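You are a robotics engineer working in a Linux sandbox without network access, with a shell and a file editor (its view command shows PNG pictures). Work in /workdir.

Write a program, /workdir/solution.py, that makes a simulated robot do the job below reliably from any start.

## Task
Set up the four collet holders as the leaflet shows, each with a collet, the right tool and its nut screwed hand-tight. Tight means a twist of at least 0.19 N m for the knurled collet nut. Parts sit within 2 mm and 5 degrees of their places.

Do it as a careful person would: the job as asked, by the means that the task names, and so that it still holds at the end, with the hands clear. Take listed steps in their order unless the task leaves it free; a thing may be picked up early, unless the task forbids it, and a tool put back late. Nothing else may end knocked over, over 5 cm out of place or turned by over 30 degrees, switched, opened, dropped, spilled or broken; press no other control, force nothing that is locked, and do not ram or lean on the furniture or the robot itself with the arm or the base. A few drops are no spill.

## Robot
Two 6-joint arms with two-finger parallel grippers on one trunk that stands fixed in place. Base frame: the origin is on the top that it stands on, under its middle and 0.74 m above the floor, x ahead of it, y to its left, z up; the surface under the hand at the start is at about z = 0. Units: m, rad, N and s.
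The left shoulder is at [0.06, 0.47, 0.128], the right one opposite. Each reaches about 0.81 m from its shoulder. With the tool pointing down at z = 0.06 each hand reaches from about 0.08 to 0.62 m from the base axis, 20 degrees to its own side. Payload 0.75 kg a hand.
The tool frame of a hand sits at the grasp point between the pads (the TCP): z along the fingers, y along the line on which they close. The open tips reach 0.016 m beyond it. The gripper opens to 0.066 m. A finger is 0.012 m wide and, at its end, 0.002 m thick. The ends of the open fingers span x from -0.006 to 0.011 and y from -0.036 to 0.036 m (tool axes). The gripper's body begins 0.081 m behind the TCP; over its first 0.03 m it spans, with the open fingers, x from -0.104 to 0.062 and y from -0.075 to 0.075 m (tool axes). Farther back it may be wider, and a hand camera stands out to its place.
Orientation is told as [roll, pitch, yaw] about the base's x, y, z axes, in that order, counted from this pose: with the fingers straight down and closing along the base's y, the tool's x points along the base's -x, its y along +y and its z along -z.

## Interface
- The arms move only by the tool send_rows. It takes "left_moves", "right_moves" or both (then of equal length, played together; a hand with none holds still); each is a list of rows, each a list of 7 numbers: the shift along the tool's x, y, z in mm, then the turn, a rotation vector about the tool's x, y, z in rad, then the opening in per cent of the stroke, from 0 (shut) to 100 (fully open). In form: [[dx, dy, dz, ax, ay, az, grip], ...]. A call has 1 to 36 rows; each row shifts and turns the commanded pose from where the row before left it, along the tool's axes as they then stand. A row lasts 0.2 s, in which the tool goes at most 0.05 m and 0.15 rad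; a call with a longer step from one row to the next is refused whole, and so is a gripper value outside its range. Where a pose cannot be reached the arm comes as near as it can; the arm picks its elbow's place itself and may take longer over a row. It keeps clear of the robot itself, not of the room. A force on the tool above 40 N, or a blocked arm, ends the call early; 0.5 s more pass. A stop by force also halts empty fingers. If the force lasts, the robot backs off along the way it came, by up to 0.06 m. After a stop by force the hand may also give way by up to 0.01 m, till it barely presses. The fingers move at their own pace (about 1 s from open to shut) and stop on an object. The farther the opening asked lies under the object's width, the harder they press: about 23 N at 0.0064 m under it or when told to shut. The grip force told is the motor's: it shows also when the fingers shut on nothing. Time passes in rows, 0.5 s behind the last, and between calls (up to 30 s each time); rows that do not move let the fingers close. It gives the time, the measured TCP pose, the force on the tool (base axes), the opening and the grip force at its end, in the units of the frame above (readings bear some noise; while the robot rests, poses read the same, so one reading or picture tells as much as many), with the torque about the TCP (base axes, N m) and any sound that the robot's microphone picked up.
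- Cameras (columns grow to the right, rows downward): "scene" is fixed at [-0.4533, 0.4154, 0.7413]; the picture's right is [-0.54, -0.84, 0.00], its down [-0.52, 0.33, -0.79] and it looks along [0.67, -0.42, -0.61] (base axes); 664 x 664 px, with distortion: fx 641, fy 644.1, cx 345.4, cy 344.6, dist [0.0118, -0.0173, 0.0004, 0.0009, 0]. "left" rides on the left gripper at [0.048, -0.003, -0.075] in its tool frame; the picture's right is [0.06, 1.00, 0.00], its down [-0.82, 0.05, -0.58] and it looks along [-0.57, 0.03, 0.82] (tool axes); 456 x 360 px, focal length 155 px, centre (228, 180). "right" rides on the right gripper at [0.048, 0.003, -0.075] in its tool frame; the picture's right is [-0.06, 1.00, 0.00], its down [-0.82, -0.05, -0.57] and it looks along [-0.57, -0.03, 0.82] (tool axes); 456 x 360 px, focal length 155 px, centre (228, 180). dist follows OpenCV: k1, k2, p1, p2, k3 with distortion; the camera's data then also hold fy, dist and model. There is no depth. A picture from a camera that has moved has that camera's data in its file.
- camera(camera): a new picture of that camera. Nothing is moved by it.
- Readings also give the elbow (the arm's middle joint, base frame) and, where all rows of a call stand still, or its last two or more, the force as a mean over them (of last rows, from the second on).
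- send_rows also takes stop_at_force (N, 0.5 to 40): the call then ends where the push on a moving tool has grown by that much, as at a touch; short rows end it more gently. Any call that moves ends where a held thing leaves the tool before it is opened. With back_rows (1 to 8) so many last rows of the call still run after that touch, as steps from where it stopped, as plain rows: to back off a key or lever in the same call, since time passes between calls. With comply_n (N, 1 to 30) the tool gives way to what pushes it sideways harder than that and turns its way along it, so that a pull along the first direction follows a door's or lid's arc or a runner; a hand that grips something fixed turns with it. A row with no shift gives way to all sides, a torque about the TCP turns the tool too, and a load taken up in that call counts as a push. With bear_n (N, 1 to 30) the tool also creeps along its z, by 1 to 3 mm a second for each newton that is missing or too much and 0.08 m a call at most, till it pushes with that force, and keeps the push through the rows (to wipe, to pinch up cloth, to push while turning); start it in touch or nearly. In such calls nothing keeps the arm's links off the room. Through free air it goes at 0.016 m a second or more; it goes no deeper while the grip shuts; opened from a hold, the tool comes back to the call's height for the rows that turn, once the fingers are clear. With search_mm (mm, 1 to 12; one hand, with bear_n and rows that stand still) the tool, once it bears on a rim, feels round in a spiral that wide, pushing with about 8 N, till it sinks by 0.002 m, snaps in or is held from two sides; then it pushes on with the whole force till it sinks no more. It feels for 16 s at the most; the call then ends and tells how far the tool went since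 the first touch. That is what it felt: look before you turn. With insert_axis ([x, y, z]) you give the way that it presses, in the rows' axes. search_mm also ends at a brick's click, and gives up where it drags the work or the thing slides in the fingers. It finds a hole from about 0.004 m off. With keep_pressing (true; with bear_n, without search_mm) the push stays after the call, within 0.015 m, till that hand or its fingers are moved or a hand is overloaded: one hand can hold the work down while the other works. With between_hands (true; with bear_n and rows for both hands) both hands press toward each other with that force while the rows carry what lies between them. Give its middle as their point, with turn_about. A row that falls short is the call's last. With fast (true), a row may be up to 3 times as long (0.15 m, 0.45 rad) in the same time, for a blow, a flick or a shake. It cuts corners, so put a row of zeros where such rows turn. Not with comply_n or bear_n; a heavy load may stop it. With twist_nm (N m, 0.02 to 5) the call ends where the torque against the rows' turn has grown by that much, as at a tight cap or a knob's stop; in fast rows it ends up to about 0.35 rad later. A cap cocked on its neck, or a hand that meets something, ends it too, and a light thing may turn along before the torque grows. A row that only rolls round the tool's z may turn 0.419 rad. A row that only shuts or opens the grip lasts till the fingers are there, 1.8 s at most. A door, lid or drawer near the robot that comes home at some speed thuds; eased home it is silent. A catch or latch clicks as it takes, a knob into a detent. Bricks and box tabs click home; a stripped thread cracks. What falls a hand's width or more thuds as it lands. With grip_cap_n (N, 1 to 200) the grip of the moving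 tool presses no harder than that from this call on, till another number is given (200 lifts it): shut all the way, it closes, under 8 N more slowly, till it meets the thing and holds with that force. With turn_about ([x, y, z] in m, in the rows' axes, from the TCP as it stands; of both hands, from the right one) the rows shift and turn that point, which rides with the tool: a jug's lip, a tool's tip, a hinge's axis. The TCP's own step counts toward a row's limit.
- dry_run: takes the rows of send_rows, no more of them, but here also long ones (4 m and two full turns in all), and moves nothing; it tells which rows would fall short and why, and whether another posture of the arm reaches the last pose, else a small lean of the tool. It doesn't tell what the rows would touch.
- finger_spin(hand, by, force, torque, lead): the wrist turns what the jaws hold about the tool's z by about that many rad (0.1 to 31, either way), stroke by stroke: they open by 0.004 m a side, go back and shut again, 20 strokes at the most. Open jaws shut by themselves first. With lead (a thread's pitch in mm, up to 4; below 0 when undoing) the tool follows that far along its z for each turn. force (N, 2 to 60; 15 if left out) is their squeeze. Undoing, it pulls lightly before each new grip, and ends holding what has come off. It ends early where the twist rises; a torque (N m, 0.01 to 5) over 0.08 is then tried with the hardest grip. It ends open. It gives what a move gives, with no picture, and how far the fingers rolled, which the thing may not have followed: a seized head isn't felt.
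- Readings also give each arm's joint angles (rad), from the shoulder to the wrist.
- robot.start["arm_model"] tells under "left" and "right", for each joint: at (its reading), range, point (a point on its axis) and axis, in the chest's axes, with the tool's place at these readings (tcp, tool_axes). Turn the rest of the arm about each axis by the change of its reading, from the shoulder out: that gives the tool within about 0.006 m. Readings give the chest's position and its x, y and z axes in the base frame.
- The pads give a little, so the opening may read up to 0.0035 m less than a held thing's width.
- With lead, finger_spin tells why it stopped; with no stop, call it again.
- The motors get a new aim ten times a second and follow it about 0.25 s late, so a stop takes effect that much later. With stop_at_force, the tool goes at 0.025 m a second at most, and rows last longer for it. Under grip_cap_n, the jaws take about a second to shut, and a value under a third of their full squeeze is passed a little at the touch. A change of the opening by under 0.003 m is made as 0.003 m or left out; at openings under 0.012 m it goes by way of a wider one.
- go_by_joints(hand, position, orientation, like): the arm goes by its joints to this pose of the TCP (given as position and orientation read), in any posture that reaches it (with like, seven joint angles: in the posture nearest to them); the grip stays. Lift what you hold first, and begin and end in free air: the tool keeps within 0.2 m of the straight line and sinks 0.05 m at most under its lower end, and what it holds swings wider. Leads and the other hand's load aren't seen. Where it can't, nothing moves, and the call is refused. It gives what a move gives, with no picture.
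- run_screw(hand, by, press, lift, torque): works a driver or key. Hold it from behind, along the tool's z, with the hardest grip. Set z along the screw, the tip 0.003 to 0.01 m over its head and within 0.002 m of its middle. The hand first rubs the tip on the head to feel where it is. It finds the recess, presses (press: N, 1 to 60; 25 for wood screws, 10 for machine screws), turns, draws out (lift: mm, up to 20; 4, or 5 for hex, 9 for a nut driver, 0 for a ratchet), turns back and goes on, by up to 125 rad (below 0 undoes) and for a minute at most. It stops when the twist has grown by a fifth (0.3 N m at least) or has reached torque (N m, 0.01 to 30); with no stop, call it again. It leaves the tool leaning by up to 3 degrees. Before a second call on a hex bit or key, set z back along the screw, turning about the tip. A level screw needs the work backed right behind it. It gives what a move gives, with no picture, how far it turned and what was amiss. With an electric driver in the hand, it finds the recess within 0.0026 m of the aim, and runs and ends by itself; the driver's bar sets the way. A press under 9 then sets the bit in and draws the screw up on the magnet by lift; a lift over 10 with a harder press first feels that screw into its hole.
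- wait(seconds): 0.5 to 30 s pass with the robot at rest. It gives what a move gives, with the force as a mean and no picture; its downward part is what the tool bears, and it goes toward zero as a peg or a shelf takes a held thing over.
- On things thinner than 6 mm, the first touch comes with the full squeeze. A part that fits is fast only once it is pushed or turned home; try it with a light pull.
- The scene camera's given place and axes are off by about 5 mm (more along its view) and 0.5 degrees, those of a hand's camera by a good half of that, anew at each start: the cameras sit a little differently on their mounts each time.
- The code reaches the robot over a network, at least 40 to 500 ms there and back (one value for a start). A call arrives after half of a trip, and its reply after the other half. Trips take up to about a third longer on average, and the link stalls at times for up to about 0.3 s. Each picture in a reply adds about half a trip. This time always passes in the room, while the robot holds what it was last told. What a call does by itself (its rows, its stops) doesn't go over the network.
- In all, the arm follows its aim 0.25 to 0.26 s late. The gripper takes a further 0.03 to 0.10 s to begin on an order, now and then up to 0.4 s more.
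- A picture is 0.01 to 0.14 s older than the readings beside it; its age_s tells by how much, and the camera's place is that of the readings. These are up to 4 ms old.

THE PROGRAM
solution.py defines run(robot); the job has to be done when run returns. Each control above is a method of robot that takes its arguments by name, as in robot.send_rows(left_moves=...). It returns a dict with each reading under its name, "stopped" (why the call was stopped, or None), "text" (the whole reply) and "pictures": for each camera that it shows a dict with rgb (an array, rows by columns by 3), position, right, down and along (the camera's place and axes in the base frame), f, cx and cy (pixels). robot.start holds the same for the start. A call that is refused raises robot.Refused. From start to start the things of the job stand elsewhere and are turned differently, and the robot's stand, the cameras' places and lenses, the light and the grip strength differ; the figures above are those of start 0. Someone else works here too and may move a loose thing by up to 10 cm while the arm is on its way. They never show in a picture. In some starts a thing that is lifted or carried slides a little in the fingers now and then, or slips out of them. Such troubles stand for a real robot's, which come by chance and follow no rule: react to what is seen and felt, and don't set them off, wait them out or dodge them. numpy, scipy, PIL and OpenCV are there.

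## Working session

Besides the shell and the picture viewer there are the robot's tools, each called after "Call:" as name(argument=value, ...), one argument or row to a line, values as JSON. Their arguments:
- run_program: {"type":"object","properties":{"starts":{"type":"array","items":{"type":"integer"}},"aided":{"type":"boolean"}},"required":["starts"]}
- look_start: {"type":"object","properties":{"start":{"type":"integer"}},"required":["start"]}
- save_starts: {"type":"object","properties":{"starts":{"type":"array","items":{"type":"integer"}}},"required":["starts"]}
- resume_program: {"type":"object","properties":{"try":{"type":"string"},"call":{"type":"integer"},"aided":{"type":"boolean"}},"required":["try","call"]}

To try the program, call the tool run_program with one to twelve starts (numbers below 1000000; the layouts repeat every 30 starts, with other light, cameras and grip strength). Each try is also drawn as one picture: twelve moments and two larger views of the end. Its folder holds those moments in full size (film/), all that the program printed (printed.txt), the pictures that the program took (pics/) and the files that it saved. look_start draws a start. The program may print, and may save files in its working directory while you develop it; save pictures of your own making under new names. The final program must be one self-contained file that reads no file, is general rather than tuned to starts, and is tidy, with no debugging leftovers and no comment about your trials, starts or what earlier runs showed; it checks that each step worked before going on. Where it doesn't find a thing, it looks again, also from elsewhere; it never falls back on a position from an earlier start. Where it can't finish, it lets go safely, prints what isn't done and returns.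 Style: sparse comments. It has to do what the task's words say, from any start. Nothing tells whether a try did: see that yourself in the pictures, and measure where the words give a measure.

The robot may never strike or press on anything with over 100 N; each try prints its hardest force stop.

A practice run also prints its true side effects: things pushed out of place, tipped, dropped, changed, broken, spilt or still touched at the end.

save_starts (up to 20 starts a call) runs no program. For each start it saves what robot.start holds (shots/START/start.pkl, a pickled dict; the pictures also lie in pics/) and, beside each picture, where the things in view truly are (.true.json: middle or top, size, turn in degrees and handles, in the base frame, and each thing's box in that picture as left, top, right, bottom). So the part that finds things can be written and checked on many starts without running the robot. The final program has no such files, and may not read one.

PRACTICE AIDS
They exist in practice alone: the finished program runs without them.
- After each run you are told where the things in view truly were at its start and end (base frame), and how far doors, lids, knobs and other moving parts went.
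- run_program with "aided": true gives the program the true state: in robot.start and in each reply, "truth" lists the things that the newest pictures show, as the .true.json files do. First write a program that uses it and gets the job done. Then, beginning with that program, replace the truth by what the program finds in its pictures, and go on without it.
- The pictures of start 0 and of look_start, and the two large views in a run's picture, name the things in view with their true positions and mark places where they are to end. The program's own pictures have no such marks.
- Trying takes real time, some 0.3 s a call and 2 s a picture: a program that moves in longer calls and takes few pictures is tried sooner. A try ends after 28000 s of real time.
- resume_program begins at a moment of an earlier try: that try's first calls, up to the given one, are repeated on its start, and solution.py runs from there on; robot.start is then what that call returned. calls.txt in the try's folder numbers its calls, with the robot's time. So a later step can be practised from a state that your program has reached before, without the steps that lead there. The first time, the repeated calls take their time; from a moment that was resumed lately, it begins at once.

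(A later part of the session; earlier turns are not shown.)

Call:
run_program(
  starts=[491,366,24,31,62,63,64,67,68,70,78,86],
  aided=true,
)

```text
start 491: the program ran to its end; ended at 2716 s after 1574 calls; force stops 0; side effects: none; picture: runs/027_start491/film.png
truly, at the start (base frame, m): collet middle [0.376, 0.277, 0.027], turned -68.0 degrees; spot drill middle [0.385, -0.33, 0.043], turned -125.0 degrees; collet middle [0.225, 0.089, 0.017], turned 177.0 degrees; twist drill middle [0.31, -0.344, 0.05], turned -85.0 degrees; collet middle [0.426, 0.297, 0.027], turned -34.0 degrees; countersink middle [0.355, -0.375, 0.044], turned -45.0 degrees; collet middle [0.447, 0.247, 0.027], turned -17.0 degrees; reamer middle [0.341, -0.3, 0.048], turned -5.0 degrees; knurled collet nut middle [0.246, 0.016, 0.012], turned 80.0 degrees; knurled collet nut middle [0.164, -0.039, 0.012], turned 108.0 degrees; knurled collet nut middle [0.259, -0.078, 0.012], turned -179.0 degrees; knurled collet nut middle [0.169, -0.155, 0.012], turned -122.0 degrees; tool block middle [0.348, -0.337, 0.016], turned -125.0 degrees; collet block middle [0.412, 0.262, 0.01], turned -68.0 degrees; leaflet middle [0.63, 0.023, 0.133], turned -99.0 degrees
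truly, at the end (base frame, m): twist drill middle [0.335, -0.01, 0.09], turned -102.0 degrees; collet middle [0.335, 0.07, 0.072], turned -23.0 degrees; countersink middle [0.335, -0.09, 0.084], turned -30.0 degrees; reamer middle [0.335, -0.17, 0.088], turned -18.0 degrees; knurled collet nut middle [0.335, -0.17, 0.08], turned -123.0 degrees; knurled collet nut middle [0.148, -0.056, 0.021], turned 131.0 degrees; knurled collet nut middle [0.335, -0.09, 0.08], turned 32.0 degrees; knurled collet nut middle [0.335, -0.01, 0.08], turned 178.0 degrees; tool block middle [0.347, -0.338, 0.016], turned -125.0 degrees; collet block middle [0.412, 0.262, 0.01], turned -68.0 degrees
DROP collet 0
T1: the collet slipped out
DROP black reamer 3
T4: the black reamer slipped out
DROP silver spot drill 0
T1: the silver spot drill slipped out
T1: no silver spot drill was found
T1: no silver spot drill was found
T1: no silver spot drill was found
T1: no silver spot drill could be put in
T1: no silver spot drill was found
T1: no silver spot drill was found
T1: no silver spot drill was found
T1: no silver spot drill could be put in
DROP nut 3
T4: the nut slipped out
Not done: T1 lacks its silver spot drill, nut.

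start 366: the program ran to its end; ended at 2248 s after 1842 calls; force stops 0; side effects: none; picture: runs/027_start366/film.png
truly, at the start (base frame, m): collet middle [0.108, 0.279, 0.027], turned -88.0 degrees; spot drill middle [0.251, -0.264, 0.043], turned -100.0 degrees; collet middle [-0.056, 0.165, 0.017], turned 88.0 degrees; twist drill middle [0.188, -0.307, 0.05], turned -60.0 degrees; collet middle [0.337, 0.194, 0.017], turned 72.0 degrees; countersink middle [0.241, -0.317, 0.044], turned -20.0 degrees; collet middle [0.164, 0.227, 0.027], turned -37.0 degrees; reamer middle [0.198, -0.254, 0.048], turned 20.0 degrees; knurled collet nut middle [-0.02, 0.092, 0.012], turned 97.0 degrees; knurled collet nut middle [0.105, 0.026, 0.012], turned -64.0 degrees; knurled collet nut middle [0.02, -0.112, 0.012], turned 117.0 degrees; knurled collet nut middle [0.052, -0.2, 0.012], turned -151.0 degrees; leaflet middle [0.462, -0.1, 0.133], turned -102.0 degrees; collet block middle [0.136, 0.253, 0.01], turned -88.0 degrees; tool block middle [0.22, -0.285, 0.016], turned -100.0 degrees
truly, at the end (base frame, m): collet middle [0.185, 0.04, 0.072], turned -29.0 degrees; spot drill middle [0.185, 0.12, 0.083], turned -116.0 degrees; twist drill middle [0.185, 0.039, 0.09], turned -90.0 degrees; collet middle [0.185, 0.121, 0.072], turned 180.0 degrees; countersink middle [0.185, -0.04, 0.084], turned 168.0 degrees; reamer middle [0.185, -0.12, 0.088], turned -17.0 degrees; knurled collet nut middle [0.185, 0.12, 0.08], turned 75.0 degrees; knurled collet nut middle [0.185, 0.04, 0.08], turned 6.0 degrees; knurled collet nut middle [0.185, -0.04, 0.08], turned 35.0 degrees; knurled collet nut middle [0.185, -0.12, 0.08], turned 73.0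 degrees; tool block middle [0.219, -0.286, 0.016], turned -101.0 degrees; collet block middle [0.136, 0.253, 0.01], turned -88.0 degrees; leaflet middle [0.462, -0.1, 0.133], turned -102.0 degrees
DROP collet 2
T3: the collet slipped out
DROP black reamer 3
T4: the black reamer slipped out
DROP brown countersink 2
T3: the brown countersink slipped out
T3: the brown countersink does not go in
DROP nut 3
T4: the nut slipped out
T4: no nut was found
All four holders are set up.

start 24: the program ran to its end; ended at 2859 s after 1978 calls; force stops 1, the hardest at 44 N; side effects: none; picture: runs/027_start24/film.png
truly, at the start (base frame, m): collet middle [0.104, 0.324, 0.017], turned 113.0 degrees; spot drill middle [0.291, -0.285, 0.043], turned -84.0 degrees; collet middle [0.271, 0.182, 0.027], turned -73.0 degrees; twist drill middle [0.244, -0.344, 0.05], turned -44.0 degrees; collet middle [0.431, 0.212, 0.017], turned -154.0 degrees; countersink middle [0.297, -0.339, 0.044], turned -4.0 degrees; collet middle [0.387, 0.184, 0.011], turned 57.0 degrees; reamer middle [0.238, -0.291, 0.048], turned 36.0 degrees; knurled collet nut middle [0.196, 0.075, 0.012], turned -156.0 degrees; knurled collet nut middle [0.121, 0.053, 0.012], turned -55.0 degrees; knurled collet nut middle [0.097, -0.06, 0.012], turned 121.0 degrees; knurled collet nut middle [0.134, -0.183, 0.012], turned 44.0 degrees; collet block middle [0.298, 0.209, 0.01], turned -90.0 degrees; leaflet middle [0.546, -0.083, 0.133], turned -89.0 degrees; tool block middle [0.268, -0.315, 0.016], turned -84.0 degrees
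truly, at the end (base frame, m): collet middle [0.285, -0.09, 0.072], turned -2.0 degrees; spot drill middle [0.445, -0.211, 0.006], turned 178.0 degrees; collet middle [0.285, -0.171, 0.072], turned -91.0 degrees; twist drill middle [0.285, -0.01, 0.09], turned -60.0 degrees; collet middle [0.285, 0.07, 0.072], turned -100.0 degrees; countersink middle [0.285, -0.091, 0.084], turned -147.0 degrees; collet middle [0.285, -0.01, 0.072], turned 0.0 degrees; reamer middle [0.285, -0.171, 0.088], turned 6.0 degrees; knurled collet nut middle [0.285, -0.17, 0.08], turned 162.0 degrees; knurled collet nut middle [0.285, -0.09, 0.08], turned -30.0 degrees; knurled collet nut middle [0.285, -0.01, 0.08], turned 37.0 degrees; knurled collet nut middle [0.159, -0.134, 0.012], turned -89.0 degrees; tool block middle [0.267, -0.315, 0.016], turned -84.0 degrees; collet block middle [0.298, 0.209, 0.01], turned -90.0 degrees
DROP collet 2
T3: the collet slipped out
DROP brown countersink 2
T3: the brown countersink slipped out
T3: stopped in row 1 (right hand): the force on the tool passed its limit at 44 N (the readings are from after the stop); the commanded pose is now the measured one
T3: stopped in row 5 (right hand): the held thing left the tool; the commanded pose is now the measured one
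DROP silver spot drill 0
T1: the silver spot drill slipped out
T1: no silver spot drill is within reach
T1: no silver spot drill was found
T1: no silver spot drill was found
T1: no silver spot drill could be put in
T1: no silver spot drill was found
T1: no silver spot drill was found
T1: no silver spot drill was found
T1: no silver spot drill could be put in
DROP nut 1
T2: the nut slipped out
Not done: T1 lacks its silver spot drill, nut.

start 31: the program ran to its end; ended at 4164 s after 2640 calls; force stops 0; side effects: none; picture: runs/027_start31/film.png
truly, at the start (base frame, m): collet middle [0.139, 0.319, 0.027], turned -62.0 degrees; spot drill middle [0.192, -0.245, 0.043], turned -99.0 degrees; collet middle [0.279, 0.24, 0.017], turned -35.0 degrees; twist drill middle [0.13, -0.29, 0.05], turned -59.0 degrees; collet middle [0.186, 0.193, 0.017], turned 121.0 degrees; countersink middle [0.184, -0.298, 0.044], turned -19.0 degrees; collet middle [0.264, 0.173, 0.017], turned -85.0 degrees; reamer middle [0.139, -0.236, 0.048], turned 21.0 degrees; knurled collet nut middle [0.152, 0.085, 0.012], turned 177.0 degrees; knurled collet nut middle [0.056, 0.099, 0.012], turned -91.0 degrees; knurled collet nut middle [0.154, -0.039, 0.012], turned -17.0 degrees; knurled collet nut middle [-0.028, -0.103, 0.012], turned -78.0 degrees; leaflet middle [0.492, -0.101, 0.133], turned -100.0 degrees; collet block middle [0.176, 0.307, 0.01], turned -62.0 degrees; tool block middle [0.161, -0.267, 0.016], turned -99.0 degrees
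truly, at the end (base frame, m): collet middle [0.235, 0.04, 0.072], turned -17.0 degrees; spot drill middle [0.192, -0.245, 0.043], turned -99.0 degrees; collet middle [0.266, 0.231, 0.011], turned -42.0 degrees; twist drill middle [0.235, 0.04, 0.09], turned -106.0 degrees; collet middle [0.235, -0.04, 0.072], turned 168.0 degrees; countersink middle [0.235, -0.04, 0.084], turned -36.0 degrees; reamer middle [0.235, -0.12, 0.088], turned -138.0 degrees; knurled collet nut middle [0.235, -0.12, 0.08], turned 20.0 degrees; knurled collet nut middle [0.056, 0.099, 0.012], turned -91.0 degrees; knurled collet nut middle [0.235, -0.04, 0.08], turned 139.0 degrees; knurled collet nut middle [0.235, 0.04, 0.08], turned 157.0 degrees; collet block middle [0.176, 0.307, 0.01], turned -62.0 degrees; tool block middle [0.161, -0.267, 0.016], turned -99.0 degrees
DROP collet 1
T2: the collet slipped out
T2: stopped in row 4 (left hand): the held thing left the tool; the commanded pose is now the measured one
T2: stopped in row 5 (left hand): the held thing left the tool; the commanded pose is now the measured one
T1: the collet is not where it was
T1: the collet is not where it was
T1: the collet is not where it was
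T1: the collet is not where it was
T1: the collet is not where it was
T1: the collet is not where it was
T1: no collet could be put in
T1: no collet was found
T1: the collet is not where it was
T1: no collet is within reach
T1: no collet is within reach
T1: no collet could be put in
DROP black reamer 3
T4: the black reamer slipped out
DROP nut 3
T4: the nut slipped out
Not done: T1 lacks its collet, silver spot drill, nut.

start 62: the program ran to its end; ended at 2524 s after 1374 calls; force stops 0; side effects: ch tool2 was dropped, not set down; ch nut0 was dropped, not set down; ch tool0 was dropped, not set down; ch collet0 was dropped, not set down; picture: runs/027_start62/film.png
truly, at the start (base frame, m): collet middle [0.323, 0.363, 0.027], turned -53.0 degrees; spot drill middle [0.287, -0.189, 0.043], turned -70.0 degrees; collet middle [0.179, 0.285, 0.017], turned -55.0 degrees; twist drill middle [0.255, -0.258, 0.05], turned -30.0 degrees; collet middle [0.367, 0.395, 0.027], turned -19.0 degrees; countersink middle [0.306, -0.239, 0.044], turned 10.0 degrees; collet middle [0.399, 0.352, 0.027], turned -2.0 degrees; reamer middle [0.236, -0.207, 0.048], turned 50.0 degrees; knurled collet nut middle [0.182, 0.131, 0.012], turned 85.0 degrees; knurled collet nut middle [0.07, 0.135, 0.012], turned 145.0 degrees; knurled collet nut middle [0.163, 0.037, 0.012], turned -26.0 degrees; knurled collet nut middle [0.107, -0.045, 0.012], turned -89.0 degrees; collet block middle [0.361, 0.357, 0.01], turned -53.0 degrees; tool block middle [0.271, -0.223, 0.016], turned -70.0 degrees
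truly, at the end (base frame, m): collet middle [0.285, 0.09, 0.072], turned -61.0 degrees; spot drill middle [0.285, 0.17, 0.083], turned -13.0 degrees; collet middle [0.285, -0.07, 0.072], turned -26.0 degrees; twist drill middle [0.285, 0.09, 0.09], turned -31.0 degrees; collet middle [0.285, 0.17, 0.072], turned -23.0 degrees; countersink middle [0.324, -0.125, 0.007], turned -16.0 degrees; collet middle [0.285, 0.009, 0.072], turned -2.0 degrees; reamer middle [0.285, -0.07, 0.088], turned 5.0 degrees; knurled collet nut middle [0.285, 0.09, 0.08], turned -78.0 degrees; knurled collet nut middle [0.285, 0.17, 0.08], turned -153.0 degrees; knurled collet nut middle [0.163, 0.037, 0.012], turned -26.0 degrees; knurled collet nut middle [0.285, -0.07, 0.08], turned -179.0 degrees; collet block middle [0.361, 0.357, 0.01], turned -53.0 degrees; tool block middle [0.271, -0.223, 0.016], turned -70.0 degrees
DROP collet 1
T2: the collet slipped out
DROP brown countersink 2
T3: the brown countersink slipped out
T3: no brown countersink is within reach
T3: no brown countersink is within reach
T3: no brown countersink is within reach
T3: no brown countersink could be put in
DROP silver spot drill 0
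T1: the silver spot drill slipped out
T3: no brown countersink is within reach
T3: no brown countersink is within reach
T3: no brown countersink is within reach
T3: no brown countersink could be put in
DROP nut 1
T2: the nut slipped out
Not done: T3 lacks its brown countersink, nut.

start 63: the program ran to its end; ended at 1654 s after 1433 calls; force stops 0; side effects: none; picture: runs/027_start63/film.png
truly, at the start (base frame, m): collet middle [0.264, 0.244, 0.027], turned -84.0 degrees; spot drill middle [0.347, -0.33, 0.043], turned -86.0 degrees; collet middle [0.235, 0.189, 0.017], turned 138.0 degrees; twist drill middle [0.298, -0.388, 0.05], turned -46.0 degrees; collet middle [0.165, 0.267, 0.017], turned -71.0 degrees; countersink middle [0.352, -0.384, 0.044], turned -6.0 degrees; collet middle [0.324, 0.196, 0.027], turned -33.0 degrees; reamer middle [0.294, -0.334, 0.048], turned 34.0 degrees; knurled collet nut middle [0.143, 0.097, 0.012], turned -119.0 degrees; knurled collet nut middle [0.178, -0.038, 0.012], turned -121.0 degrees; knurled collet nut middle [0.138, -0.11, 0.012], turned -174.0 degrees; knurled collet nut middle [0.171, -0.212, 0.012], turned -99.0 degrees; collet block middle [0.294, 0.22, 0.01], turned -84.0 degrees; leaflet middle [0.554, 0.044, 0.133], turned -101.0 degrees; tool block middle [0.323, -0.359, 0.016], turned -86.0 degrees
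truly, at the end (base frame, m): collet middle [0.285, -0.17, 0.072], turned -90.0 degrees; spot drill middle [0.285, 0.07, 0.083], turned -80.0 degrees; collet middle [0.285, -0.09, 0.072], turned -74.0 degrees; twist drill middle [0.285, -0.01, 0.09], turned 150.0 degrees; collet middle [0.285, -0.01, 0.072], turned -30.0 degrees; countersink middle [0.285, -0.09, 0.084], turned -5.0 degrees; collet middle [0.285, 0.07, 0.072], turned 0.0 degrees; reamer middle [0.285, -0.17, 0.088], turned 5.0 degrees; knurled collet nut middle [0.285, 0.07, 0.08], turned -74.0 degrees; knurled collet nut middle [0.285, -0.01, 0.08], turned 124.0 degrees; knurled collet nut middle [0.285, -0.09, 0.08], turned 142.0 degrees; knurled collet nut middle [0.285, -0.17, 0.08], turned 71.0 degrees; tool block middle [0.323, -0.359, 0.016], turned -86.0 degrees; collet block middle [0.293, 0.22, 0.01], turned -84.0 degrees
DROP collet 3
T4: the collet slipped out
DROP silver spot drill 0
T1: the silver spot drill slipped out
DROP gold twist drill 1
T2: the gold twist drill slipped out
DROP nut 3
T4: the nut slipped out
All four holders are set up.

start 64: the program ran to its end; ended at 4644 s after 3365 calls; force stops 0; side effects: none; picture: runs/027_start64/film.png
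truly, at the start (base frame, m): collet middle [0.266, 0.348, 0.017], turned -157.0 degrees; spot drill middle [0.153, -0.188, 0.043], turned -64.0 degrees; collet middle [0.139, 0.203, 0.017], turned -150.0 degrees; twist drill middle [0.128, -0.26, 0.05], turned -24.0 degrees; collet middle [0.341, 0.377, 0.017], turned -46.0 degrees; countersink middle [0.176, -0.236, 0.044], turned 16.0 degrees; collet middle [0.431, 0.294, 0.017], turned 92.0 degrees; reamer middle [0.104, -0.212, 0.048], turned 56.0 degrees; knurled collet nut middle [0.137, 0.13, 0.012], turned -173.0 degrees; knurled collet nut middle [0.204, 0.108, 0.012], turned -169.0 degrees; knurled collet nut middle [0.113, 0.047, 0.012], turned 1.0 degrees; knurled collet nut middle [0.072, -0.076, 0.012], turned 94.0 degrees; collet block middle [0.205, 0.335, 0.01], turned -85.0 degrees; tool block middle [0.14, -0.224, 0.016], turned -64.0 degrees; leaflet middle [0.51, 0.029, 0.133], turned -100.0 degrees
truly, at the end (base frame, m): collet middle [0.285, 0.01, 0.072], turned -171.0 degrees; spot drill middle [0.286, 0.17, 0.083], turned 15.0 degrees; collet middle [0.286, -0.07, 0.072], turned -120.0 degrees; twist drill middle [0.285, 0.09, 0.09], turned -6.0 degrees; collet middle [0.285, 0.09, 0.072], turned -44.0 degrees; countersink middle [0.285, 0.01, 0.084], turned -27.0 degrees; reamer middle [0.116, -0.191, 0.073], turned 57.0 degrees; knurled collet nut middle [0.285, 0.17, 0.08], turned -126.0 degrees; knurled collet nut middle [0.285, 0.09, 0.08], turned 0.0 degrees; knurled collet nut middle [0.285, 0.01, 0.08], turned -109.0 degrees; knurled collet nut middle [0.072, -0.076, 0.012], turned 94.0 degrees; collet block middle [0.205, 0.335, 0.01], turned -85.0 degrees; tool block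 middle [0.14, -0.223, 0.016], turned -63.0 degrees
DROP collet 2
T3: the collet slipped out
DROP black reamer 3
T4: the black reamer slipped out
T4: no black reamer was found
T4: no black reamer was found
T4: no black reamer was found
T4: no black reamer could be put in
DROP gold twist drill 1
T2: the gold twist drill slipped out
T2: no gold twist drill was found
T2: no gold twist drill was found
T2: no gold twist drill was found
T2: no gold twist drill could be put in
T4: no black reamer was found
T4: no black reamer was found
T4: no black reamer was found
T4: no black reamer could be put in
T2: no gold twist drill was found
T2: no gold twist drill was found
DROP nut 1
T2: the nut slipped out
Not done: T4 lacks its black reamer, nut.

start 67: the program ran to its end; ended at 1450 s after 1080 calls; force stops 0; side effects: none; picture: runs/027_start67/film.png
truly, at the start (base frame, m): collet middle [0.36, 0.274, 0.017], turned 29.0 degrees; spot drill middle [0.419, -0.292, 0.043], turned -75.0 degrees; collet middle [0.172, 0.172, 0.027], turned -80.0 degrees; twist drill middle [0.381, -0.358, 0.05], turned -35.0 degrees; collet middle [0.423, 0.172, 0.017], turned 161.0 degrees; collet middle [0.447, 0.091, 0.017], turned -67.0 degrees; reamer middle [0.367, -0.306, 0.048], turned 45.0 degrees; knurled collet nut middle [0.196, 0.081, 0.012], turned 160.0 degrees; knurled collet nut middle [0.199, 0.007, 0.012], turned 123.0 degrees; knurled collet nut middle [0.2, -0.074, 0.012], turned -46.0 degrees; knurled collet nut middle [0.236, -0.214, 0.012], turned 133.0 degrees; collet block middle [0.202, 0.196, 0.01], turned -97.0 degrees; tool block middle [0.4, -0.325, 0.016], turned -75.0 degrees; leaflet middle [0.607, 0.039, 0.133], turned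 -96.0 degrees
truly, at the end (base frame, m): collet middle [0.335, 0.07, 0.072], turned 66.0 degrees; spot drill middle [0.335, 0.07, 0.083], turned -60.0 degrees; collet middle [0.335, -0.17, 0.072], turned -147.0 degrees; twist drill middle [0.335, -0.01, 0.09], turned -37.0 degrees; collet middle [0.335, -0.01, 0.072], turned -171.0 degrees; countersink middle [0.335, -0.09, 0.084], turned 5.0 degrees; collet middle [0.335, -0.09, 0.072], turned -74.0 degrees; reamer middle [0.335, -0.17, 0.088], turned 75.0 degrees; knurled collet nut middle [0.335, 0.07, 0.08], turned 171.0 degrees; knurled collet nut middle [0.335, -0.01, 0.08], turned 15.0 degrees; knurled collet nut middle [0.335, -0.09, 0.08], turned -88.0 degrees; knurled collet nut middle [0.335, -0.17, 0.08], turned 48.0 degrees; tool block middle [0.4, -0.325, 0.016], turned -75.0 degrees; collet block middle [0.202, 0.195, 0.01], turned -97.0 degrees
DROP collet 0
T1: the collet slipped out
DROP black reamer 3
T4: the black reamer slipped out
DROP nut 2
T3: the nut slipped out
All four holders are set up.

start 68: the program ran to its end; ended at 2304 s after 1567 calls; force stops 0; side effects: none; picture: runs/027_start68/film.png
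truly, at the start (base frame, m): collet middle [0.237, 0.365, 0.017], turned 156.0 degrees; spot drill middle [0.366, -0.297, 0.043], turned -82.0 degrees; collet middle [0.291, 0.192, 0.017], turned 31.0 degrees; twist drill middle [0.32, -0.358, 0.05], turned -42.0 degrees; collet middle [0.427, 0.265, 0.017], turned 169.0 degrees; countersink middle [0.374, -0.35, 0.044], turned -2.0 degrees; collet middle [0.242, 0.2, 0.017], turned 66.0 degrees; reamer middle [0.313, -0.304, 0.048], turned 38.0 degrees; knurled collet nut middle [0.191, 0.097, 0.012], turned -55.0 degrees; knurled collet nut middle [0.194, 0.003, 0.012], turned -98.0 degrees; knurled collet nut middle [0.192, -0.145, 0.012], turned -56.0 degrees; knurled collet nut middle [0.386, -0.217, 0.012], turned -78.0 degrees; collet block middle [0.294, 0.309, 0.01], turned -94.0 degrees; leaflet middle [0.587, -0.015, 0.133], turned -96.0 degrees; tool block middle [0.343, -0.327, 0.016], turned -82.0 degrees
truly, at the end (base frame, m): collet middle [0.335, 0.04, 0.072], turned 175.0 degrees; spot drill middle [0.335, 0.12, 0.083], turned 7.0 degrees; collet middle [0.335, -0.12, 0.072], turned 31.0 degrees; twist drill middle [0.335, 0.039, 0.09], turned -59.0 degrees; collet middle [0.335, -0.04, 0.072], turned 180.0 degrees; countersink middle [0.335, -0.04, 0.084], turned 2.0 degrees; collet middle [0.335, 0.12, 0.072], turned 85.0 degrees; reamer middle [0.335, -0.12, 0.088], turned 8.0 degrees; knurled collet nut middle [0.335, 0.12, 0.08], turned -11.0 degrees; knurled collet nut middle [0.136, 0.247, 0.021], turned -74.0 degrees; knurled collet nut middle [0.335, 0.04, 0.08], turned -65.0 degrees; knurled collet nut middle [0.335, -0.04, 0.08], turned -11.0 degrees; tool block middle [0.343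, -0.327, 0.016], turned -82.0 degrees; collet block middle [0.294, 0.309, 0.01], turned -94.0 degrees
DROP collet 2
T3: the collet slipped out
T2: the collet is not where it was
DROP black reamer 3
T4: the black reamer slipped out
DROP nut 1
T2: the nut slipped out
T4: no nut was found
T4: no nut was found
T4: no nut was found
T4: no nut could be put in
T4: no nut was found
T4: no nut was found
T4: no nut was found
T4: no nut could be put in
Not done: T4 lacks its nut.

start 70: the program ran to its end; ended at 3236 s after 1981 calls; force stops 0; side effects: ch tool0 was dropped, not set down; ch collet0 was dropped, not set down; ch nut2 was dropped, not set down; ch tool2 was dropped, not set down; picture: runs/027_start70/film.png
truly, at the start (base frame, m): collet middle [0.103, 0.107, 0.017], turned -66.0 degrees; spot drill middle [0.342, -0.384, 0.043], turned -114.0 degrees; collet middle [0.126, 0.031, 0.017], turned 152.0 degrees; twist drill middle [0.271, -0.412, 0.05], turned -74.0 degrees; collet middle [0.452, 0.114, 0.017], turned -149.0 degrees; countersink middle [0.32, -0.434, 0.044], turned -34.0 degrees; collet middle [0.327, 0.153, 0.027], turned -39.0 degrees; reamer middle [0.293, -0.362, 0.048], turned 6.0 degrees; knurled collet nut middle [0.245, 0.037, 0.012], turned 32.0 degrees; knurled collet nut middle [0.162, -0.046, 0.012], turned -75.0 degrees; knurled collet nut middle [0.211, -0.161, 0.012], turned 180.0 degrees; knurled collet nut middle [0.256, -0.248, 0.012], turned 71.0 degrees; collet block middle [0.3, 0.18, 0.01], turned -90.0 degrees; leaflet middle [0.535, -0.195, 0.133], turned -104.0 degrees; tool block middle [0.307, -0.398, 0.016], turned -114.0 degrees
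truly, at the end (base frame, m): collet middle [0.335, 0.02, 0.072], turned 102.0 degrees; spot drill middle [0.379, -0.311, 0.006], turned -154.0 degrees; twist drill middle [0.335, -0.06, 0.09], turned -74.0 degrees; collet middle [0.335, -0.14, 0.072], turned -120.0 degrees; countersink middle [0.381, -0.375, 0.007], turned 32.0 degrees; reamer middle [0.335, -0.22, 0.088], turned -10.0 degrees; knurled collet nut middle [0.245, 0.037, 0.012], turned 32.0 degrees; knurled collet nut middle [0.162, -0.046, 0.012], turned -75.0 degrees; knurled collet nut middle [0.335, -0.22, 0.08], turned 140.0 degrees; knurled collet nut middle [0.335, -0.06, 0.08], turned -123.0 degrees; tool block middle [0.306, -0.399, 0.016], turned -114.0 degrees; collet block middle [0.3, 0.18, 0.01], turned -90.0 degrees; leaflet middle [0.536, -0.195, 0.133], turned -104.0 degrees
DROP collet 2
T3: the collet slipped out
DROP brown countersink 2
T3: the brown countersink slipped out
T3: no brown countersink is within reach
T3: no brown countersink is within reach
T3: no brown countersink is within reach
T3: no brown countersink could be put in
DROP silver spot drill 0
T1: the silver spot drill slipped out
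T1: no silver spot drill is within reach
T1: no silver spot drill is within reach
T1: no silver spot drill is within reach
T1: no silver spot drill could be put in
T3: no brown countersink was found
T3: no brown countersink was found
T3: no brown countersink was found
T3: no brown countersink could be put in
T1: no silver spot drill is within reach
T1: no silver spot drill is within reach
T1: no silver spot drill is within reach
T1: no silver spot drill could be put in
DROP nut 3
T4: the nut slipped out
Not done: T1 lacks its silver spot drill, nut.
Not done: T3 lacks its brown countersink, nut.

start 78: the program ran to its end; ended at 2682 s after 2053 calls; force stops 0; side effects: ch collet2 was dropped, not set down; ch tool3 was dropped, not set down; ch nut2 was dropped, not set down; picture: runs/027_start78/film.png
truly, at the start (base frame, m): collet middle [0.31, 0.329, 0.017], turned -138.0 degrees; spot drill middle [0.168, -0.249, 0.043], turned -98.0 degrees; collet middle [0.102, 0.133, 0.017], turned 22.0 degrees; twist drill middle [0.107, -0.295, 0.05], turned -58.0 degrees; collet middle [0.189, 0.318, 0.017], turned 52.0 degrees; countersink middle [0.161, -0.302, 0.044], turned -18.0 degrees; collet middle [0.345, 0.228, 0.017], turned -132.0 degrees; reamer middle [0.115, -0.241, 0.048], turned 22.0 degrees; knurled collet nut middle [0.203, 0.1, 0.012], turned -74.0 degrees; knurled collet nut middle [0.069, -0.085, 0.012], turned -111.0 degrees; knurled collet nut middle [0.201, -0.002, 0.012], turned 72.0 degrees; knurled collet nut middle [0.147, -0.079, 0.012], turned -122.0 degrees; leaflet middle [0.485, 0.047, 0.133], turned -91.0 degrees; collet block middle [0.25, 0.23, 0.01], turned -90.0 degrees; tool block middle [0.138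, -0.272, 0.016], turned -98.0 degrees
truly, at the end (base frame, m): collet middle [0.285, -0.01, 0.072], turned -120.0 degrees; spot drill middle [0.285, 0.07, 0.083], turned -168.0 degrees; collet middle [0.285, -0.17, 0.072], turned -57.0 degrees; twist drill middle [0.285, -0.01, 0.09], turned 33.0 degrees; collet middle [0.285, 0.07, 0.072], turned 109.0 degrees; countersink middle [0.285, -0.09, 0.084], turned -33.0 degrees; collet middle [0.285, -0.089, 0.072], turned -120.0 degrees; reamer middle [0.124, -0.222, 0.038], turned -33.0 degrees; knurled collet nut middle [0.285, 0.07, 0.08], turned 82.0 degrees; knurled collet nut middle [0.069, -0.085, 0.012], turned -111.0 degrees; knurled collet nut middle [0.285, -0.01, 0.08], turned -87.0 degrees; knurled collet nut middle [0.285, -0.09, 0.08], turned -171.0 degrees; collet block middle [0.25, 0.23, 0.01], turned -90.0 degrees; tool block middle [0.138, -0.272, 0.016], turned -98.0 degrees
DROP collet 1
T2: the collet slipped out
T1: the collet is not where it was
DROP black reamer 3
T4: the black reamer slipped out
T4: the black reamer was missed
T4: no black reamer was found
T4: no black reamer was found
T4: no black reamer could be put in
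DROP silver spot drill 0
T1: the silver spot drill slipped out
T1: the silver spot drill was missed
T4: no black reamer was found
T4: no black reamer was found
T4: no black reamer was found
T4: no black reamer could be put in
DROP nut 1
T2: the nut slipped out
Not done: T4 lacks its black reamer, nut.

start 86: the program ran to its end; ended at 1814 s after 1471 calls; force stops 0; side effects: none; picture: runs/027_start86/film.png
truly, at the start (base frame, m): collet middle [0.335, 0.272, 0.027], turned -98.0 degrees; spot drill middle [0.254, -0.298, 0.043], turned -79.0 degrees; collet middle [0.327, 0.219, 0.027], turned -81.0 degrees; twist drill middle [0.211, -0.361, 0.05], turned -39.0 degrees; collet middle [0.218, 0.184, 0.017], turned 85.0 degrees; countersink middle [0.264, -0.351, 0.044], turned 1.0 degrees; collet middle [0.381, 0.211, 0.027], turned -47.0 degrees; reamer middle [0.201, -0.308, 0.048], turned 41.0 degrees; knurled collet nut middle [0.098, 0.107, 0.012], turned -31.0 degrees; knurled collet nut middle [0.208, 0.107, 0.012], turned -122.0 degrees; knurled collet nut middle [0.131, -0.106, 0.012], turned -27.0 degrees; knurled collet nut middle [0.197, -0.159, 0.012], turned -1.0 degrees; leaflet middle [0.449, -0.164, 0.133], turned -87.0 degrees; collet block middle [0.358, 0.241, 0.01], turned -98.0 degrees; tool block middle [0.232, -0.33, 0.016], turned -79.0 degrees
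truly, at the end (base frame, m): collet middle [0.285, 0.069, 0.072], turned -89.0 degrees; spot drill middle [0.285, 0.07, 0.083], turned -81.0 degrees; collet middle [0.285, -0.01, 0.072], turned -56.0 degrees; twist drill middle [0.285, -0.01, 0.09], turned 42.0 degrees; collet middle [0.285, -0.17, 0.072], turned 30.0 degrees; countersink middle [0.285, -0.09, 0.084], turned -18.0 degrees; collet middle [0.285, -0.09, 0.072], turned -19.0 degrees; reamer middle [0.285, -0.17, 0.088], turned -2.0 degrees; knurled collet nut middle [0.285, 0.07, 0.08], turned 25.0 degrees; knurled collet nut middle [0.285, -0.17, 0.08], turned 8.0 degrees; knurled collet nut middle [0.285, -0.01, 0.08], turned -157.0 degrees; knurled collet nut middle [0.285, -0.09, 0.08], turned -79.0 degrees; tool block middle [0.232, -0.33, 0.016], turned -79.0 degrees; collet block middle [0.358, 0.242, 0.01], turned -99.0 degrees; leaflet middle [0.449, -0.164, 0.133], turned -87.0 degrees
DROP collet 0
T1: the collet slipped out
DROP gold twist drill 1
T2: the gold twist drill slipped out
T2: stopped in row 5 (right hand): the held thing left the tool; the commanded pose is now the measured one
T2: stopped in row 5 (right hand): the held thing left the tool; the commanded pose is now the measured one
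DROP nut 0
T1: the nut slipped out
T2: stopped in row 5 (right hand): the held thing left the tool; the commanded pose is now the measured one
All four holders are set up.
```

```bash
cd /workdir; f(){ grep -n -E "^(PLAN|TROUBLE|DROP |FLOOR|LYING.*score 0\.[5-9]|GAVE|held|TRUTH (gripped|lifted)|SLID)" runs/027_start$1/log.txt | cut -c1-170; }; f 86 | sed -n '/DROP gold/,$p' | head -48
```

```text
695:DROP gold twist drill 1 3 25 [ 206.02 -359.77  225.35]
698:TROUBLE gold twist drill 1 the gold twist drill slipped out
813:LYING gold twist drill score 0.66 [  51. -206.    0.] 148.96902673401405
816:PLAN gold twist drill 1 right posture 1 stop 1 lean -86 at [  51. -206.    0.] take [56.72  0.   -4.  ] put [-59.65   0.    -4.  ] gaps 73 27
830:FLOOR -0.3
832:held [-0.87  0.    2.24] y 0.4 w 0.011
833:TRUTH gripped twist drill centre-mine [ 1.07 -0.39  0.28] tilt 90 mine 90 at [0.059, -0.209, 0.006]
835:TROUBLE gold twist drill 1 stopped in row 5 (right hand): the held thing left the tool; the commanded pose is now the measured one
956:LYING gold twist drill score 0.66 [  57. -195.    0.] -27.684478824122497
959:PLAN gold twist drill 1 right posture 1 stop 1 lean -86 at [  57. -195.    0.] take [61.39  0.   -4.  ] put [-59.65   0.    -4.  ] gaps 69 27
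974:FLOOR -0.4
976:held [0.66 0.   5.66] y 1.7 w 0.0106
977:TRUTH gripped twist drill centre-mine [ 0.48 -0.55  0.4 ] tilt 90 mine 90 at [0.065, -0.197, 0.006]
979:TROUBLE gold twist drill 1 stopped in row 5 (right hand): the held thing left the tool; the commanded pose is now the measured one
1090:LYING gold twist drill score 0.66 [  51. -190.    0.] -27.684478824122497
1093:PLAN gold twist drill 1 right posture 1 stop 1 lean -86 at [  51. -190.    0.] take [60.18  0.   -4.  ] put [-89.44   0.    -4.  ] gaps 67 70
1107:FLOOR -0.8
1109:held [0.14 0.   2.33] y 0.1 w 0.011
1110:TRUTH gripped twist drill centre-mine [-0.78 -0.14  0.78] tilt 90 mine 90 at [0.057, -0.193, 0.006]
1113:TRUTH lifted twist drill centre-mine [-0.66 -0.94  0.84] tilt 90 mine 90 at [0.057, -0.197, 0.048]
1131:LYING gold twist drill score 0.57 [  61. -274.    0.] -179.51829453379068
1133:PLAN gold twist drill 1 right posture 1 stop None lean -46 at [  61. -274.    0.] take [-94.99   0.   -44.  ] put [99.39 -0.   46.  ] gaps 22 26
1146:FLOOR 1.3
1148:held [ 1.95 -0.    1.71] y -0.6 w 0.0106
1149:TRUTH gripped twist drill centre-mine [-1.73  2.29 -1.34] tilt 90 mine 90 at [0.066, -0.274, 0.006]
1152:TRUTH lifted twist drill centre-mine [-0.76  1.16 -1.27] tilt 89 mine 89 at [0.068, -0.277, 0.048]
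1228:PLAN nut 0 left posture 0 stop None lean -10 at [200.53 111.86   0.23] take [-126.12   -0.     10.  ] put [-88.46   0.    10.  ] gaps 25 25
1242:held [ 1.14  0.   -1.6 ] y 0.2 w 0.0403
1243:TRUTH gripped knurled collet nut centre-mine [-1.33 -0.06 -0.5 ] tilt 0 mine 0 at [0.208, 0.107, 0.012]
1246:TRUTH lifted knurled collet nut centre-mine [-1.64  0.44 -1.44] tilt 0 mine 0 at [0.208, 0.107, 0.055]
1247:DROP nut 0 7 15 [226.14  94.19 177.86]
1250:TROUBLE nut 0 the nut slipped out
1305:PLAN nut 0 left posture 0 stop None lean -0 at [ 89.42 111.85   0.22] take [-4.71  0.    0.  ] put [31.11  0.    0.  ] gaps 57 28
1319:held [-0.43  0.   -0.11] y 0.2 w 0.0414
1320:TRUTH gripped knurled collet nut centre-mine [-1.21 -1.02 -1.17] tilt 0 mine 0 at [0.098, 0.107, 0.012]
1323:TRUTH lifted knurled collet nut centre-mine [-0.83 -0.41 -1.06] tilt 0 mine 0 at [0.098, 0.108, 0.055]
1403:PLAN nut 1 right posture 0 stop None lean 30 at [219.85  89.12   0.2 ] take [-59.32   0.   -30.  ] put [-65.05   0.   -30.  ] gaps 20 28
1420:held [-2.16  0.   -0.12] y 0.3 w 0.041
1421:TRUTH gripped knurled collet nut centre-mine [0.53 0.95 1.36] tilt 0 mine 0 at [0.228, 0.084, 0.012]
1424:TRUTH lifted knurled collet nut centre-mine [0.04 0.   0.71] tilt 1 mine 1 at [0.226, 0.082, 0.048]
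1426:TROUBLE nut 1 stopped in row 5 (right hand): the held thing left the tool; the commanded pose is now the measured one
1483:PLAN nut 1 right posture 0 stop None lean -0 at [ 125.19 -103.      0.21] take [-4.88  0.    0.  ] put [-64.56   0.     0.  ] gaps 41 28
1498:held [-1.62 -0.   -1.52] y -0.0 w 0.0403
1499:TRUTH gripped knurled collet nut centre-mine [-0.62  0.55  1.  ] tilt 0 mine 0 at [0.131, -0.106, 0.012]
1502:TRUTH lifted knurled collet nut centre-mine [-1.03  1.27  0.89] tilt 0 mine 0 at [0.13, -0.107, 0.055]
1599:PLAN nut 2 right posture 0 stop None lean -10 at [ 190.4  -156.24    0.1 ] take [112.16   0.    10.  ] put [89.44  0.   10.  ] gaps 28 26
1618:held [ 0.48 -0.    0.78] y -0.3 w 0.0414
1619:TRUTH gripped knurled collet nut centre-mine [-0.99  0.43  0.19] tilt 0 mine 0 at [0.197, -0.16, 0.012]
```

```bash
cd /workdir; sed -n '826,836p;972,980p;1105,1113p;1424,1427p' runs/027_start86/log.txt | cut -c1-200; echo; grep -n -B7 -E "^TROUBLE.*(held thing|limit)" runs/027_start24/log.txt runs/027_start31/log.txt | cut -c18-220 | grep -v "lower z"
```

```text
   lower z 6.9 push 2.7 off [ 1.4  -0.99] tilt [-0.61 -0.16]
  #617 send_rows r 1  t 705.0 p [  52.7 -200.4   15.4] F [2.6, -7.3, 35.3] w 0.0334 4.5  tw 0.1 
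   lower z 7.2 push 6.0 off [ 1.52 -0.63] tilt [-1.12 -0.13]
  #618 send_rows r 1  t 705.9 p [  52.5 -200.8   15.5] F [0.2, -1.4, 0.6] w 0.0327 1.7  tw -0.09 
FLOOR -0.3
  #619 send_rows r 1  t 707.1 p [  52.2 -199.9   15.6] F [-1.7, 4.2, -0.4] w 0.011 30.9  tw 0.02 
held [-0.87  0.    2.24] y 0.4 w 0.011
TRUTH gripped twist drill centre-mine [ 1.07 -0.39  0.28] tilt 90 mine 90 at [0.059, -0.209, 0.006]
  #621 send_rows r 5  t 709.3 p [  51.6 -202.7   58. ] F [-0.2, 0.0, 0.4] w 0.0 24.3 stopped in row 5 (right hand): the held thing left the tool; the commanded pose is now the measured one tw -0.02 
TROUBLE gold twist drill 1 stopped in row 5 (right hand): the held thing left the tool; the commanded pose is now the measured one
  #622 send_rows r 1  t 710.5 p [  51.7 -202.6   58. ] F [0.5, -1.1, 0.8] w 0.0319 0.0  tw -0.05 
   lower z 7.1 push 5.1 off [-0.05  0.47] tilt [-0.94  0.17]
  #744 send_rows r 1  t 876.7 p [  57.4 -187.5   18.5] F [-0.2, 5.6, -4.4] w 0.0319 0.0  tw 0.02 
FLOOR -0.4
  #745 send_rows r 1  t 877.9 p [  57.7 -187.5   19.1] F [0.0, 7.3, 0.0] w 0.0106 31.1  tw -0.05 
held [0.66 0.   5.66] y 1.7 w 0.0106
TRUTH gripped twist drill centre-mine [ 0.48 -0.55  0.4 ] tilt 90 mine 90 at [0.065, -0.197, 0.006]
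  #747 send_rows r 5  t 880.4 p [  59.1 -190.6   60.1] F [0.6, 0.0, -0.3] w 0.0 24.8 stopped in row 5 (right hand): the held thing left the tool; the commanded pose is now the measured one tw -0.04 
TROUBLE gold twist drill 1 stopped in row 5 (right hand): the held thing left the tool; the commanded pose is now the measured one
  #748 send_rows r 1  t 881.6 p [  59.1 -190.6   60.1] F [-0.3, -0.4, 1.1] w 0.0319 0.1  tw -0.03 
   lower z 6.7 push 4.7 off [ 0.56 -1.04] tilt [-0.92  0.29]
  #865 send_rows r 1  t 1046.9 p [  51.2 -184.6   15.3] F [-0.4, 0.5, -3.2] w 0.0323 0.8  tw -0.02 
FLOOR -0.8
  #866 send_rows r 1  t 1048.1 p [  51.  -183.9   15.5] F [-0.9, 3.4, 0.0] w 0.011 31.0  tw 0.05 
held [0.14 0.   2.33] y 0.1 w 0.011
TRUTH gripped twist drill centre-mine [-0.78 -0.14  0.78] tilt 90 mine 90 at [0.057, -0.193, 0.006]
  #868 send_rows r 5  t 1049.9 p [  51.5 -187.4   57.2] F [0.9, -1.1, -7.3] w 0.011 30.7  tw -0.01 
HOLD gold twist drill 0.0 score 0.43
TRUTH lifted twist drill centre-mine [-0.66 -0.94  0.84] tilt 90 mine 90 at [0.057, -0.197, 0.048]
TRUTH lifted knurled collet nut centre-mine [0.04 0.   0.71] tilt 1 mine 1 at [0.226, 0.082, 0.048]
  #1105 send_rows r 12  t 1351.0 p [213.2  91.4 177.8] F [-0.7, -5.8, -2.7] w 0.0 23.9 stopped in row 5 (right hand): the held thing left the tool; the commanded pose is now the measured one tw 0.05 
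TROUBLE nut 1 stopped in row 5 (right hand): the held thing left the tool; the commanded pose is now the measured one
  #1106 send_rows r 1  t 1352.6 p [213.   91.4 177.8] F [-0.2, -6.1, -2.3] w 0.0581 0.1  tw 0.04 

log.txt-1011-  #738 send_rows r 1  t 918.5 p [ 117.9 -282.3   22.9] F [-0.8, 1.4, 3.6] w 0.0105 32.6  tw 0.1 
log.txt-1013-  #739 send_rows r 1  t 919.3 p [ 118.  -283.1   20.1] F [2.3, 1.3, 3.0] w 0.0105 32.5  tw 0.02 
log.txt-1015-  #740 send_rows r 1  t 920.1 p [ 118.  -282.9   19.8] F [0.6, -5.3, 21.4] w 0.0105 32.9  tw 0.14 
log.txt-1017-  #741 send_rows r 1  t 921.3 p [ 118.  -282.7   20. ] F [0.0, 1.6, 3.4] w 0.0105 33.5 stopped in row 1 (right hand): the force on the tool passed its limit at 44 N (the readings are from af
log.txt:1018:TROUBLE brown countersink 2 stopped in row 1 (right hand): the force on the tool passed its limit at 44 N (the readings are from after the stop); the commanded pose is now the measured one

log.txt-1154-  #860 send_rows r 1  t 1099.2 p [ 116.8 -284.5   17.5] F [0.8, 3.1, -2.5] w 0.0316 0.1  tw -0.01 {'stops so far': '1, the hardest at 44 N'}
log.txt-1155-FLOOR 0.6
log.txt-1156-  #861 send_rows r 1  t 1100.5 p [ 117.  -284.    17.9] F [-0.4, -1.7, 0.2] w 0.0109 32.9  tw 0.02 {'stops so far': '1, the hardest at 44 N'}
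log.txt-1157-held [-0.23 -0.    2.39] y -2.1 w 0.0109
log.txt-1158-TRUTH gripped countersink centre-mine [-1.72  0.85 -0.99] tilt 88 mine 88 at [0.116, -0.279, 0.007]
log.txt-1159-  #863 send_rows r 5  t 1102.7 p [ 116.7 -286.3   51.5] F [0.3, 0.5, 0.1] w 0.0 25.6 stopped in row 5 (right hand): the held thing left the tool; the commanded pose is now the measured one t
log.txt:1160:TROUBLE brown countersink 2 stopped in row 5 (right hand): the held thing left the tool; the commanded pose is now the measured one

log.txt-348-  #230 send_rows l 1  t 340.3 p [280.  242.1  40.1] F [2.5, -2.1, -0.7] w 0.0233 33.4  tw 0.06 
log.txt-349-  fit frame pic 231 score 0.67 seen 29 x [0.43 0.7  0.18] sd [0.44 0.41 1.1 ]
log.txt-350-held [1.08 0.   2.33] y 0.2 w 0.0233
log.txt-351-TRUTH gripped collet centre-mine [ 1.   -0.14 -1.09] tilt 0 mine 0 at [0.279, 0.243, 0.017]
log.txt-352-  #232 send_rows l 5  t 342.5 p [279.  242.4  84. ] F [1.6, -0.1, -5.7] w 0.0233 33.3  tw 0.03 
log.txt-353-TRUTH lifted collet centre-mine [ 1.6   0.22 -0.24] tilt 0 mine 0 at [0.279, 0.244, 0.061]
log.txt-354-  #235 send_rows l 17  t 345.3 p [278.7 239.7 177.7] F [0.3, 0.5, -0.8] w 0.0 24.7 stopped in row 4 (left hand): the held thing left the tool; the commanded pose is now the measured one tw -0
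log.txt:355:TROUBLE collet 1 stopped in row 4 (left hand): the held thing left the tool; the commanded pose is now the measured one

log.txt-510-TRUTH located collet centre-mine [1.29 0.04 0.55] tilt 0 mine 0 at [0.139, 0.319, 0.027]
log.txt-511-  #362 send_rows l 1  t 554.8 p [137.8 318.7  45.8] F [0.0, -0.5, 2.1] w 0.0448 0.1  tw -0.04 
log.txt-512-  #363 send_rows l 1  t 556.2 p [137.7 318.4  45.7] F [-0.5, -0.5, 3.5] w 0.0237 33.3  tw 0.0 
log.txt-513-  fit frame pic 364 score 0.67 seen 29 x [ 0.24 -0.26  0.05] sd [0.36 0.48 1.08]
log.txt-514-held [-0.5   0.   -1.54] y 0.4 w 0.0237
log.txt-515-TRUTH gripped collet centre-mine [1.48 0.54 0.49] tilt 0 mine 0 at [0.139, 0.319, 0.027]
log.txt-516-  #365 send_rows l 5  t 559.0 p [135.5 318.8  92.3] F [0.5, -1.3, 1.0] w 0.0 26.3 stopped in row 5 (left hand): the held thing left the tool; the commanded pose is now the measured one tw 0.0
log.txt:517:TROUBLE collet 1 stopped in row 5 (left hand): the held thing left the tool; the commanded pose is now the measured one
```

```bash
cd /workdir; for r in 017 019 020 022 023 024 025 026 027; do echo -n "$r: "; for d in runs/${r}_start*; do n=$(grep -c -E "held thing left" $d/printed.txt); m=$(grep -c "slipped out" $d/printed.txt); k=$(grep -c "^DROP" $d/printed.txt); t=$((n+m-k)); [ $t -gt 0 ] && echo -n "${d##*start}($t) "; done; echo "of $(ls -d runs/${r}_start* | wc -l)"; done; grep -h -E "held thing left|slipped out" runs/0{19,20,22,23,24,25}_start*/printed.txt | cut -c1-80
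```

```text
017: 5(2) of 12
019: 19(1) 28(2) of 12
020: 21(1) 4(1) 54(1) of 12
022: of 12
023: 121(2) of 12
024: 302(2) of 12
025: of 12
026: 31(1) 62(2) 68(2) 86(1) of 12
027: 24(1) 31(2) 86(3) of 12
T4: stopped in row 5 (right hand): the held thing left the tool; the commanded p
T4: the black reamer slipped out
T1: the silver spot drill slipped out
T1: stopped in row 5 (left hand): the held thing left the tool; the commanded po
T2: stopped in row 5 (right hand): the held thing left the tool; the commanded p
T3: stopped in row 4 (right hand): the held thing left the tool; the commanded p
T4: stopped in row 5 (right hand): the held thing left the tool; the commanded p
T4: stopped in row 1 (right hand): the held thing left the tool; the commanded p
T3: stopped in row 5 (left hand): the held thing left the tool; the commanded po
T1: the silver spot drill slipped out
```

```bash
cd /workdir; sed -n '1003,1017p' runs/027_start24/log.txt | cut -c1-120; grep -E "^PLAN|^held" runs/027_start24/log.txt | sed -n '/brown/,$p' | head -6| cut -c1-200; echo; f(){ grep -n -E "^(PLAN|TROUBLE|DROP |FLOOR|LYING|SEARCH|TRUTH (noted|doubted).*tilt [1-9][0-9]|TRUTH located 0)" runs/027_start$1/log.txt | cut -c1-150; }; f 31 | sed -n '/PLAN collet 0/,$p' | head -24
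```

```text
TRUTH gripped countersink centre-mine [-3.64  0.07 -2.3 ] tilt 88 mine 88 at [0.293, -0.328, 0.039]
  #732 send_rows r 5  t 910.3 p [ 294.2 -329.9   93.3] F [0.1, -0.2, -5.7] w 0.0105 32.9  tw -0.05 
HOLD brown countersink -0.2 score 0.24
TRUTH lifted countersink centre-mine [-3.2   0.07 -2.31] tilt 88 mine 88 at [0.292, -0.329, 0.08]
  #735 send_rows r 19  t 915.4 p [ 121.5 -281.7   79.5] F [1.2, 0.3, 2.0] w 0.0105 32.8  tw 0.06 
  #736 send_rows r 4  t 916.8 p [ 116.9 -283.5   34.1] F [2.2, 0.8, 3.0] w 0.0105 33.0  tw 0.11 
  #737 send_rows r 1  t 917.7 p [ 117.  -282.7   25.6] F [0.6, 0.7, 4.0] w 0.0105 33.5  tw 0.14 
   lower z 12.9 push 0.0 off [-0.68 -0.39] tilt [ 0.17 -0.03]
  #738 send_rows r 1  t 918.5 p [ 117.9 -282.3   22.9] F [-0.8, 1.4, 3.6] w 0.0105 32.6  tw 0.1 
   lower z 10.2 push 0.3 off [0.19 0.44] tilt [-0.34  0.18]
  #739 send_rows r 1  t 919.3 p [ 118.  -283.1   20.1] F [2.3, 1.3, 3.0] w 0.0105 32.5  tw 0.02 
   lower z 7.5 push 0.6 off [ 0.4  -0.35] tilt [-0.34  0.42]
  #740 send_rows r 1  t 920.1 p [ 118.  -282.9   19.8] F [0.6, -5.3, 21.4] w 0.0105 32.9  tw 0.14 
   lower z 7.1 push 3.2 off [ 0.24 -0.31] tilt [-0.47  0.46]
  #741 send_rows r 1  t 921.3 p [ 118.  -282.7   20. ] F [0.0, 1.6, 3.4] w 0.0105 33.5 stopped in row 1 (right hand): th
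PLAN brown countersink 2 right posture 0 stop None lean -0 at [ 302.33 -336.72    7.5 ] take [1.15 0.   0.  ] put [-43.88   0.     0.  ] gaps 30 15
held [-0.23  0.   -0.03] y 0.2 w 0.0126
PLAN brown countersink 2 right posture 1 stop 1 lean 108 at [ 299.7  -326.13   32.  ] take [ 86.61   0.   -20.  ] put [ 90.21   0.   -20.  ] gaps 0 27
held [-0.34 -0.    2.17] y -0.2 w 0.0105
PLAN brown countersink 2 right posture 1 stop 1 lean -84 at [ 120. -280.    0.] take [-88.68   0.    -4.  ] put [89.71  0.   -4.  ] gaps 37 27
held [-0.23 -0.    2.39] y -2.1 w 0.0109

709:PLAN collet 0 right posture 0 stop None lean 30 at [277.68 -46.84   0.03] take [117.47   0.   -30.  ] put [-43.53   0.   -30.  ] gaps 6 15
713:TRUTH located 0 collet centre-mine [-39.87  10.24  54.97] tilt 0 mine 0 at [0.235, -0.04, 0.072]
715:TROUBLE collet 0 the collet is not where it was
827:LYING collet score 0.30 [283.68  19.16   0.  ] 83.07888029396938
831:LYING collet score 0.30 [284.09 -43.26   0.  ] 85.94366926962348
838:LYING collet score 0.51 [ 235.78 -169.79    0.  ] 0.0
847:LYING collet score 0.00 [253.73 246.73  20.  ] 37.242256683503506
858:PLAN collet 0 left posture 0 stop None lean -0 at [280.55 -48.6    0.07] take [-112.8    0.     0. ] put [47.66  0.    0.  ] gaps 5 16
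862:TRUTH located 0 collet centre-mine [-42.79  11.8   54.93] tilt 0 mine 0 at [0.235, -0.04, 0.072]
863:TROUBLE collet 0 the collet is not where it was
970:LYING collet score 0.30 [300.76 -51.95   0.  ] 108.86198107485642
973:LYING collet score 0.30 [308.55  -2.6    0.  ] -179.51829453379068
978:LYING collet score 0.30 [283.68  16.16   0.  ] 83.07888029396938
982:LYING collet score 0.30 [284.09 -44.26   0.  ] 83.07888029396938
989:LYING collet score 0.51 [ 241.78 -168.79    0.  ] -173.78871658248246
998:LYING collet score 0.00 [254.54 248.04  20.  ] 34.377467707849405
1008:PLAN collet 0 left posture 0 stop None lean -0 at [282.23 -49.4   -0.08] take [-112.93    0.      0.  ] put [47.64  0.    0.  ] gaps 9 16
1012:TRUTH located 0 collet centre-mine [-44.42  12.68  55.08] tilt 0 mine 0 at [0.235, -0.04, 0.072]
1013:TROUBLE collet 0 the collet is not where it was
1115:LYING collet score 0.30 [305.23  -0.4    0.  ] -170.92392760682833
1119:LYING collet score 0.30 [283.76  54.05   0.  ] -84.98025833720482
1125:LYING collet score 0.30 [284.55  14.4    0.  ] 83.07888029396938
1130:LYING collet score 0.00 [193.68 -15.84   0.  ] -93.57462526416718
1134:LYING collet score 0.30 [293.09 -38.26   0.  ] 91.67324722093171
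```

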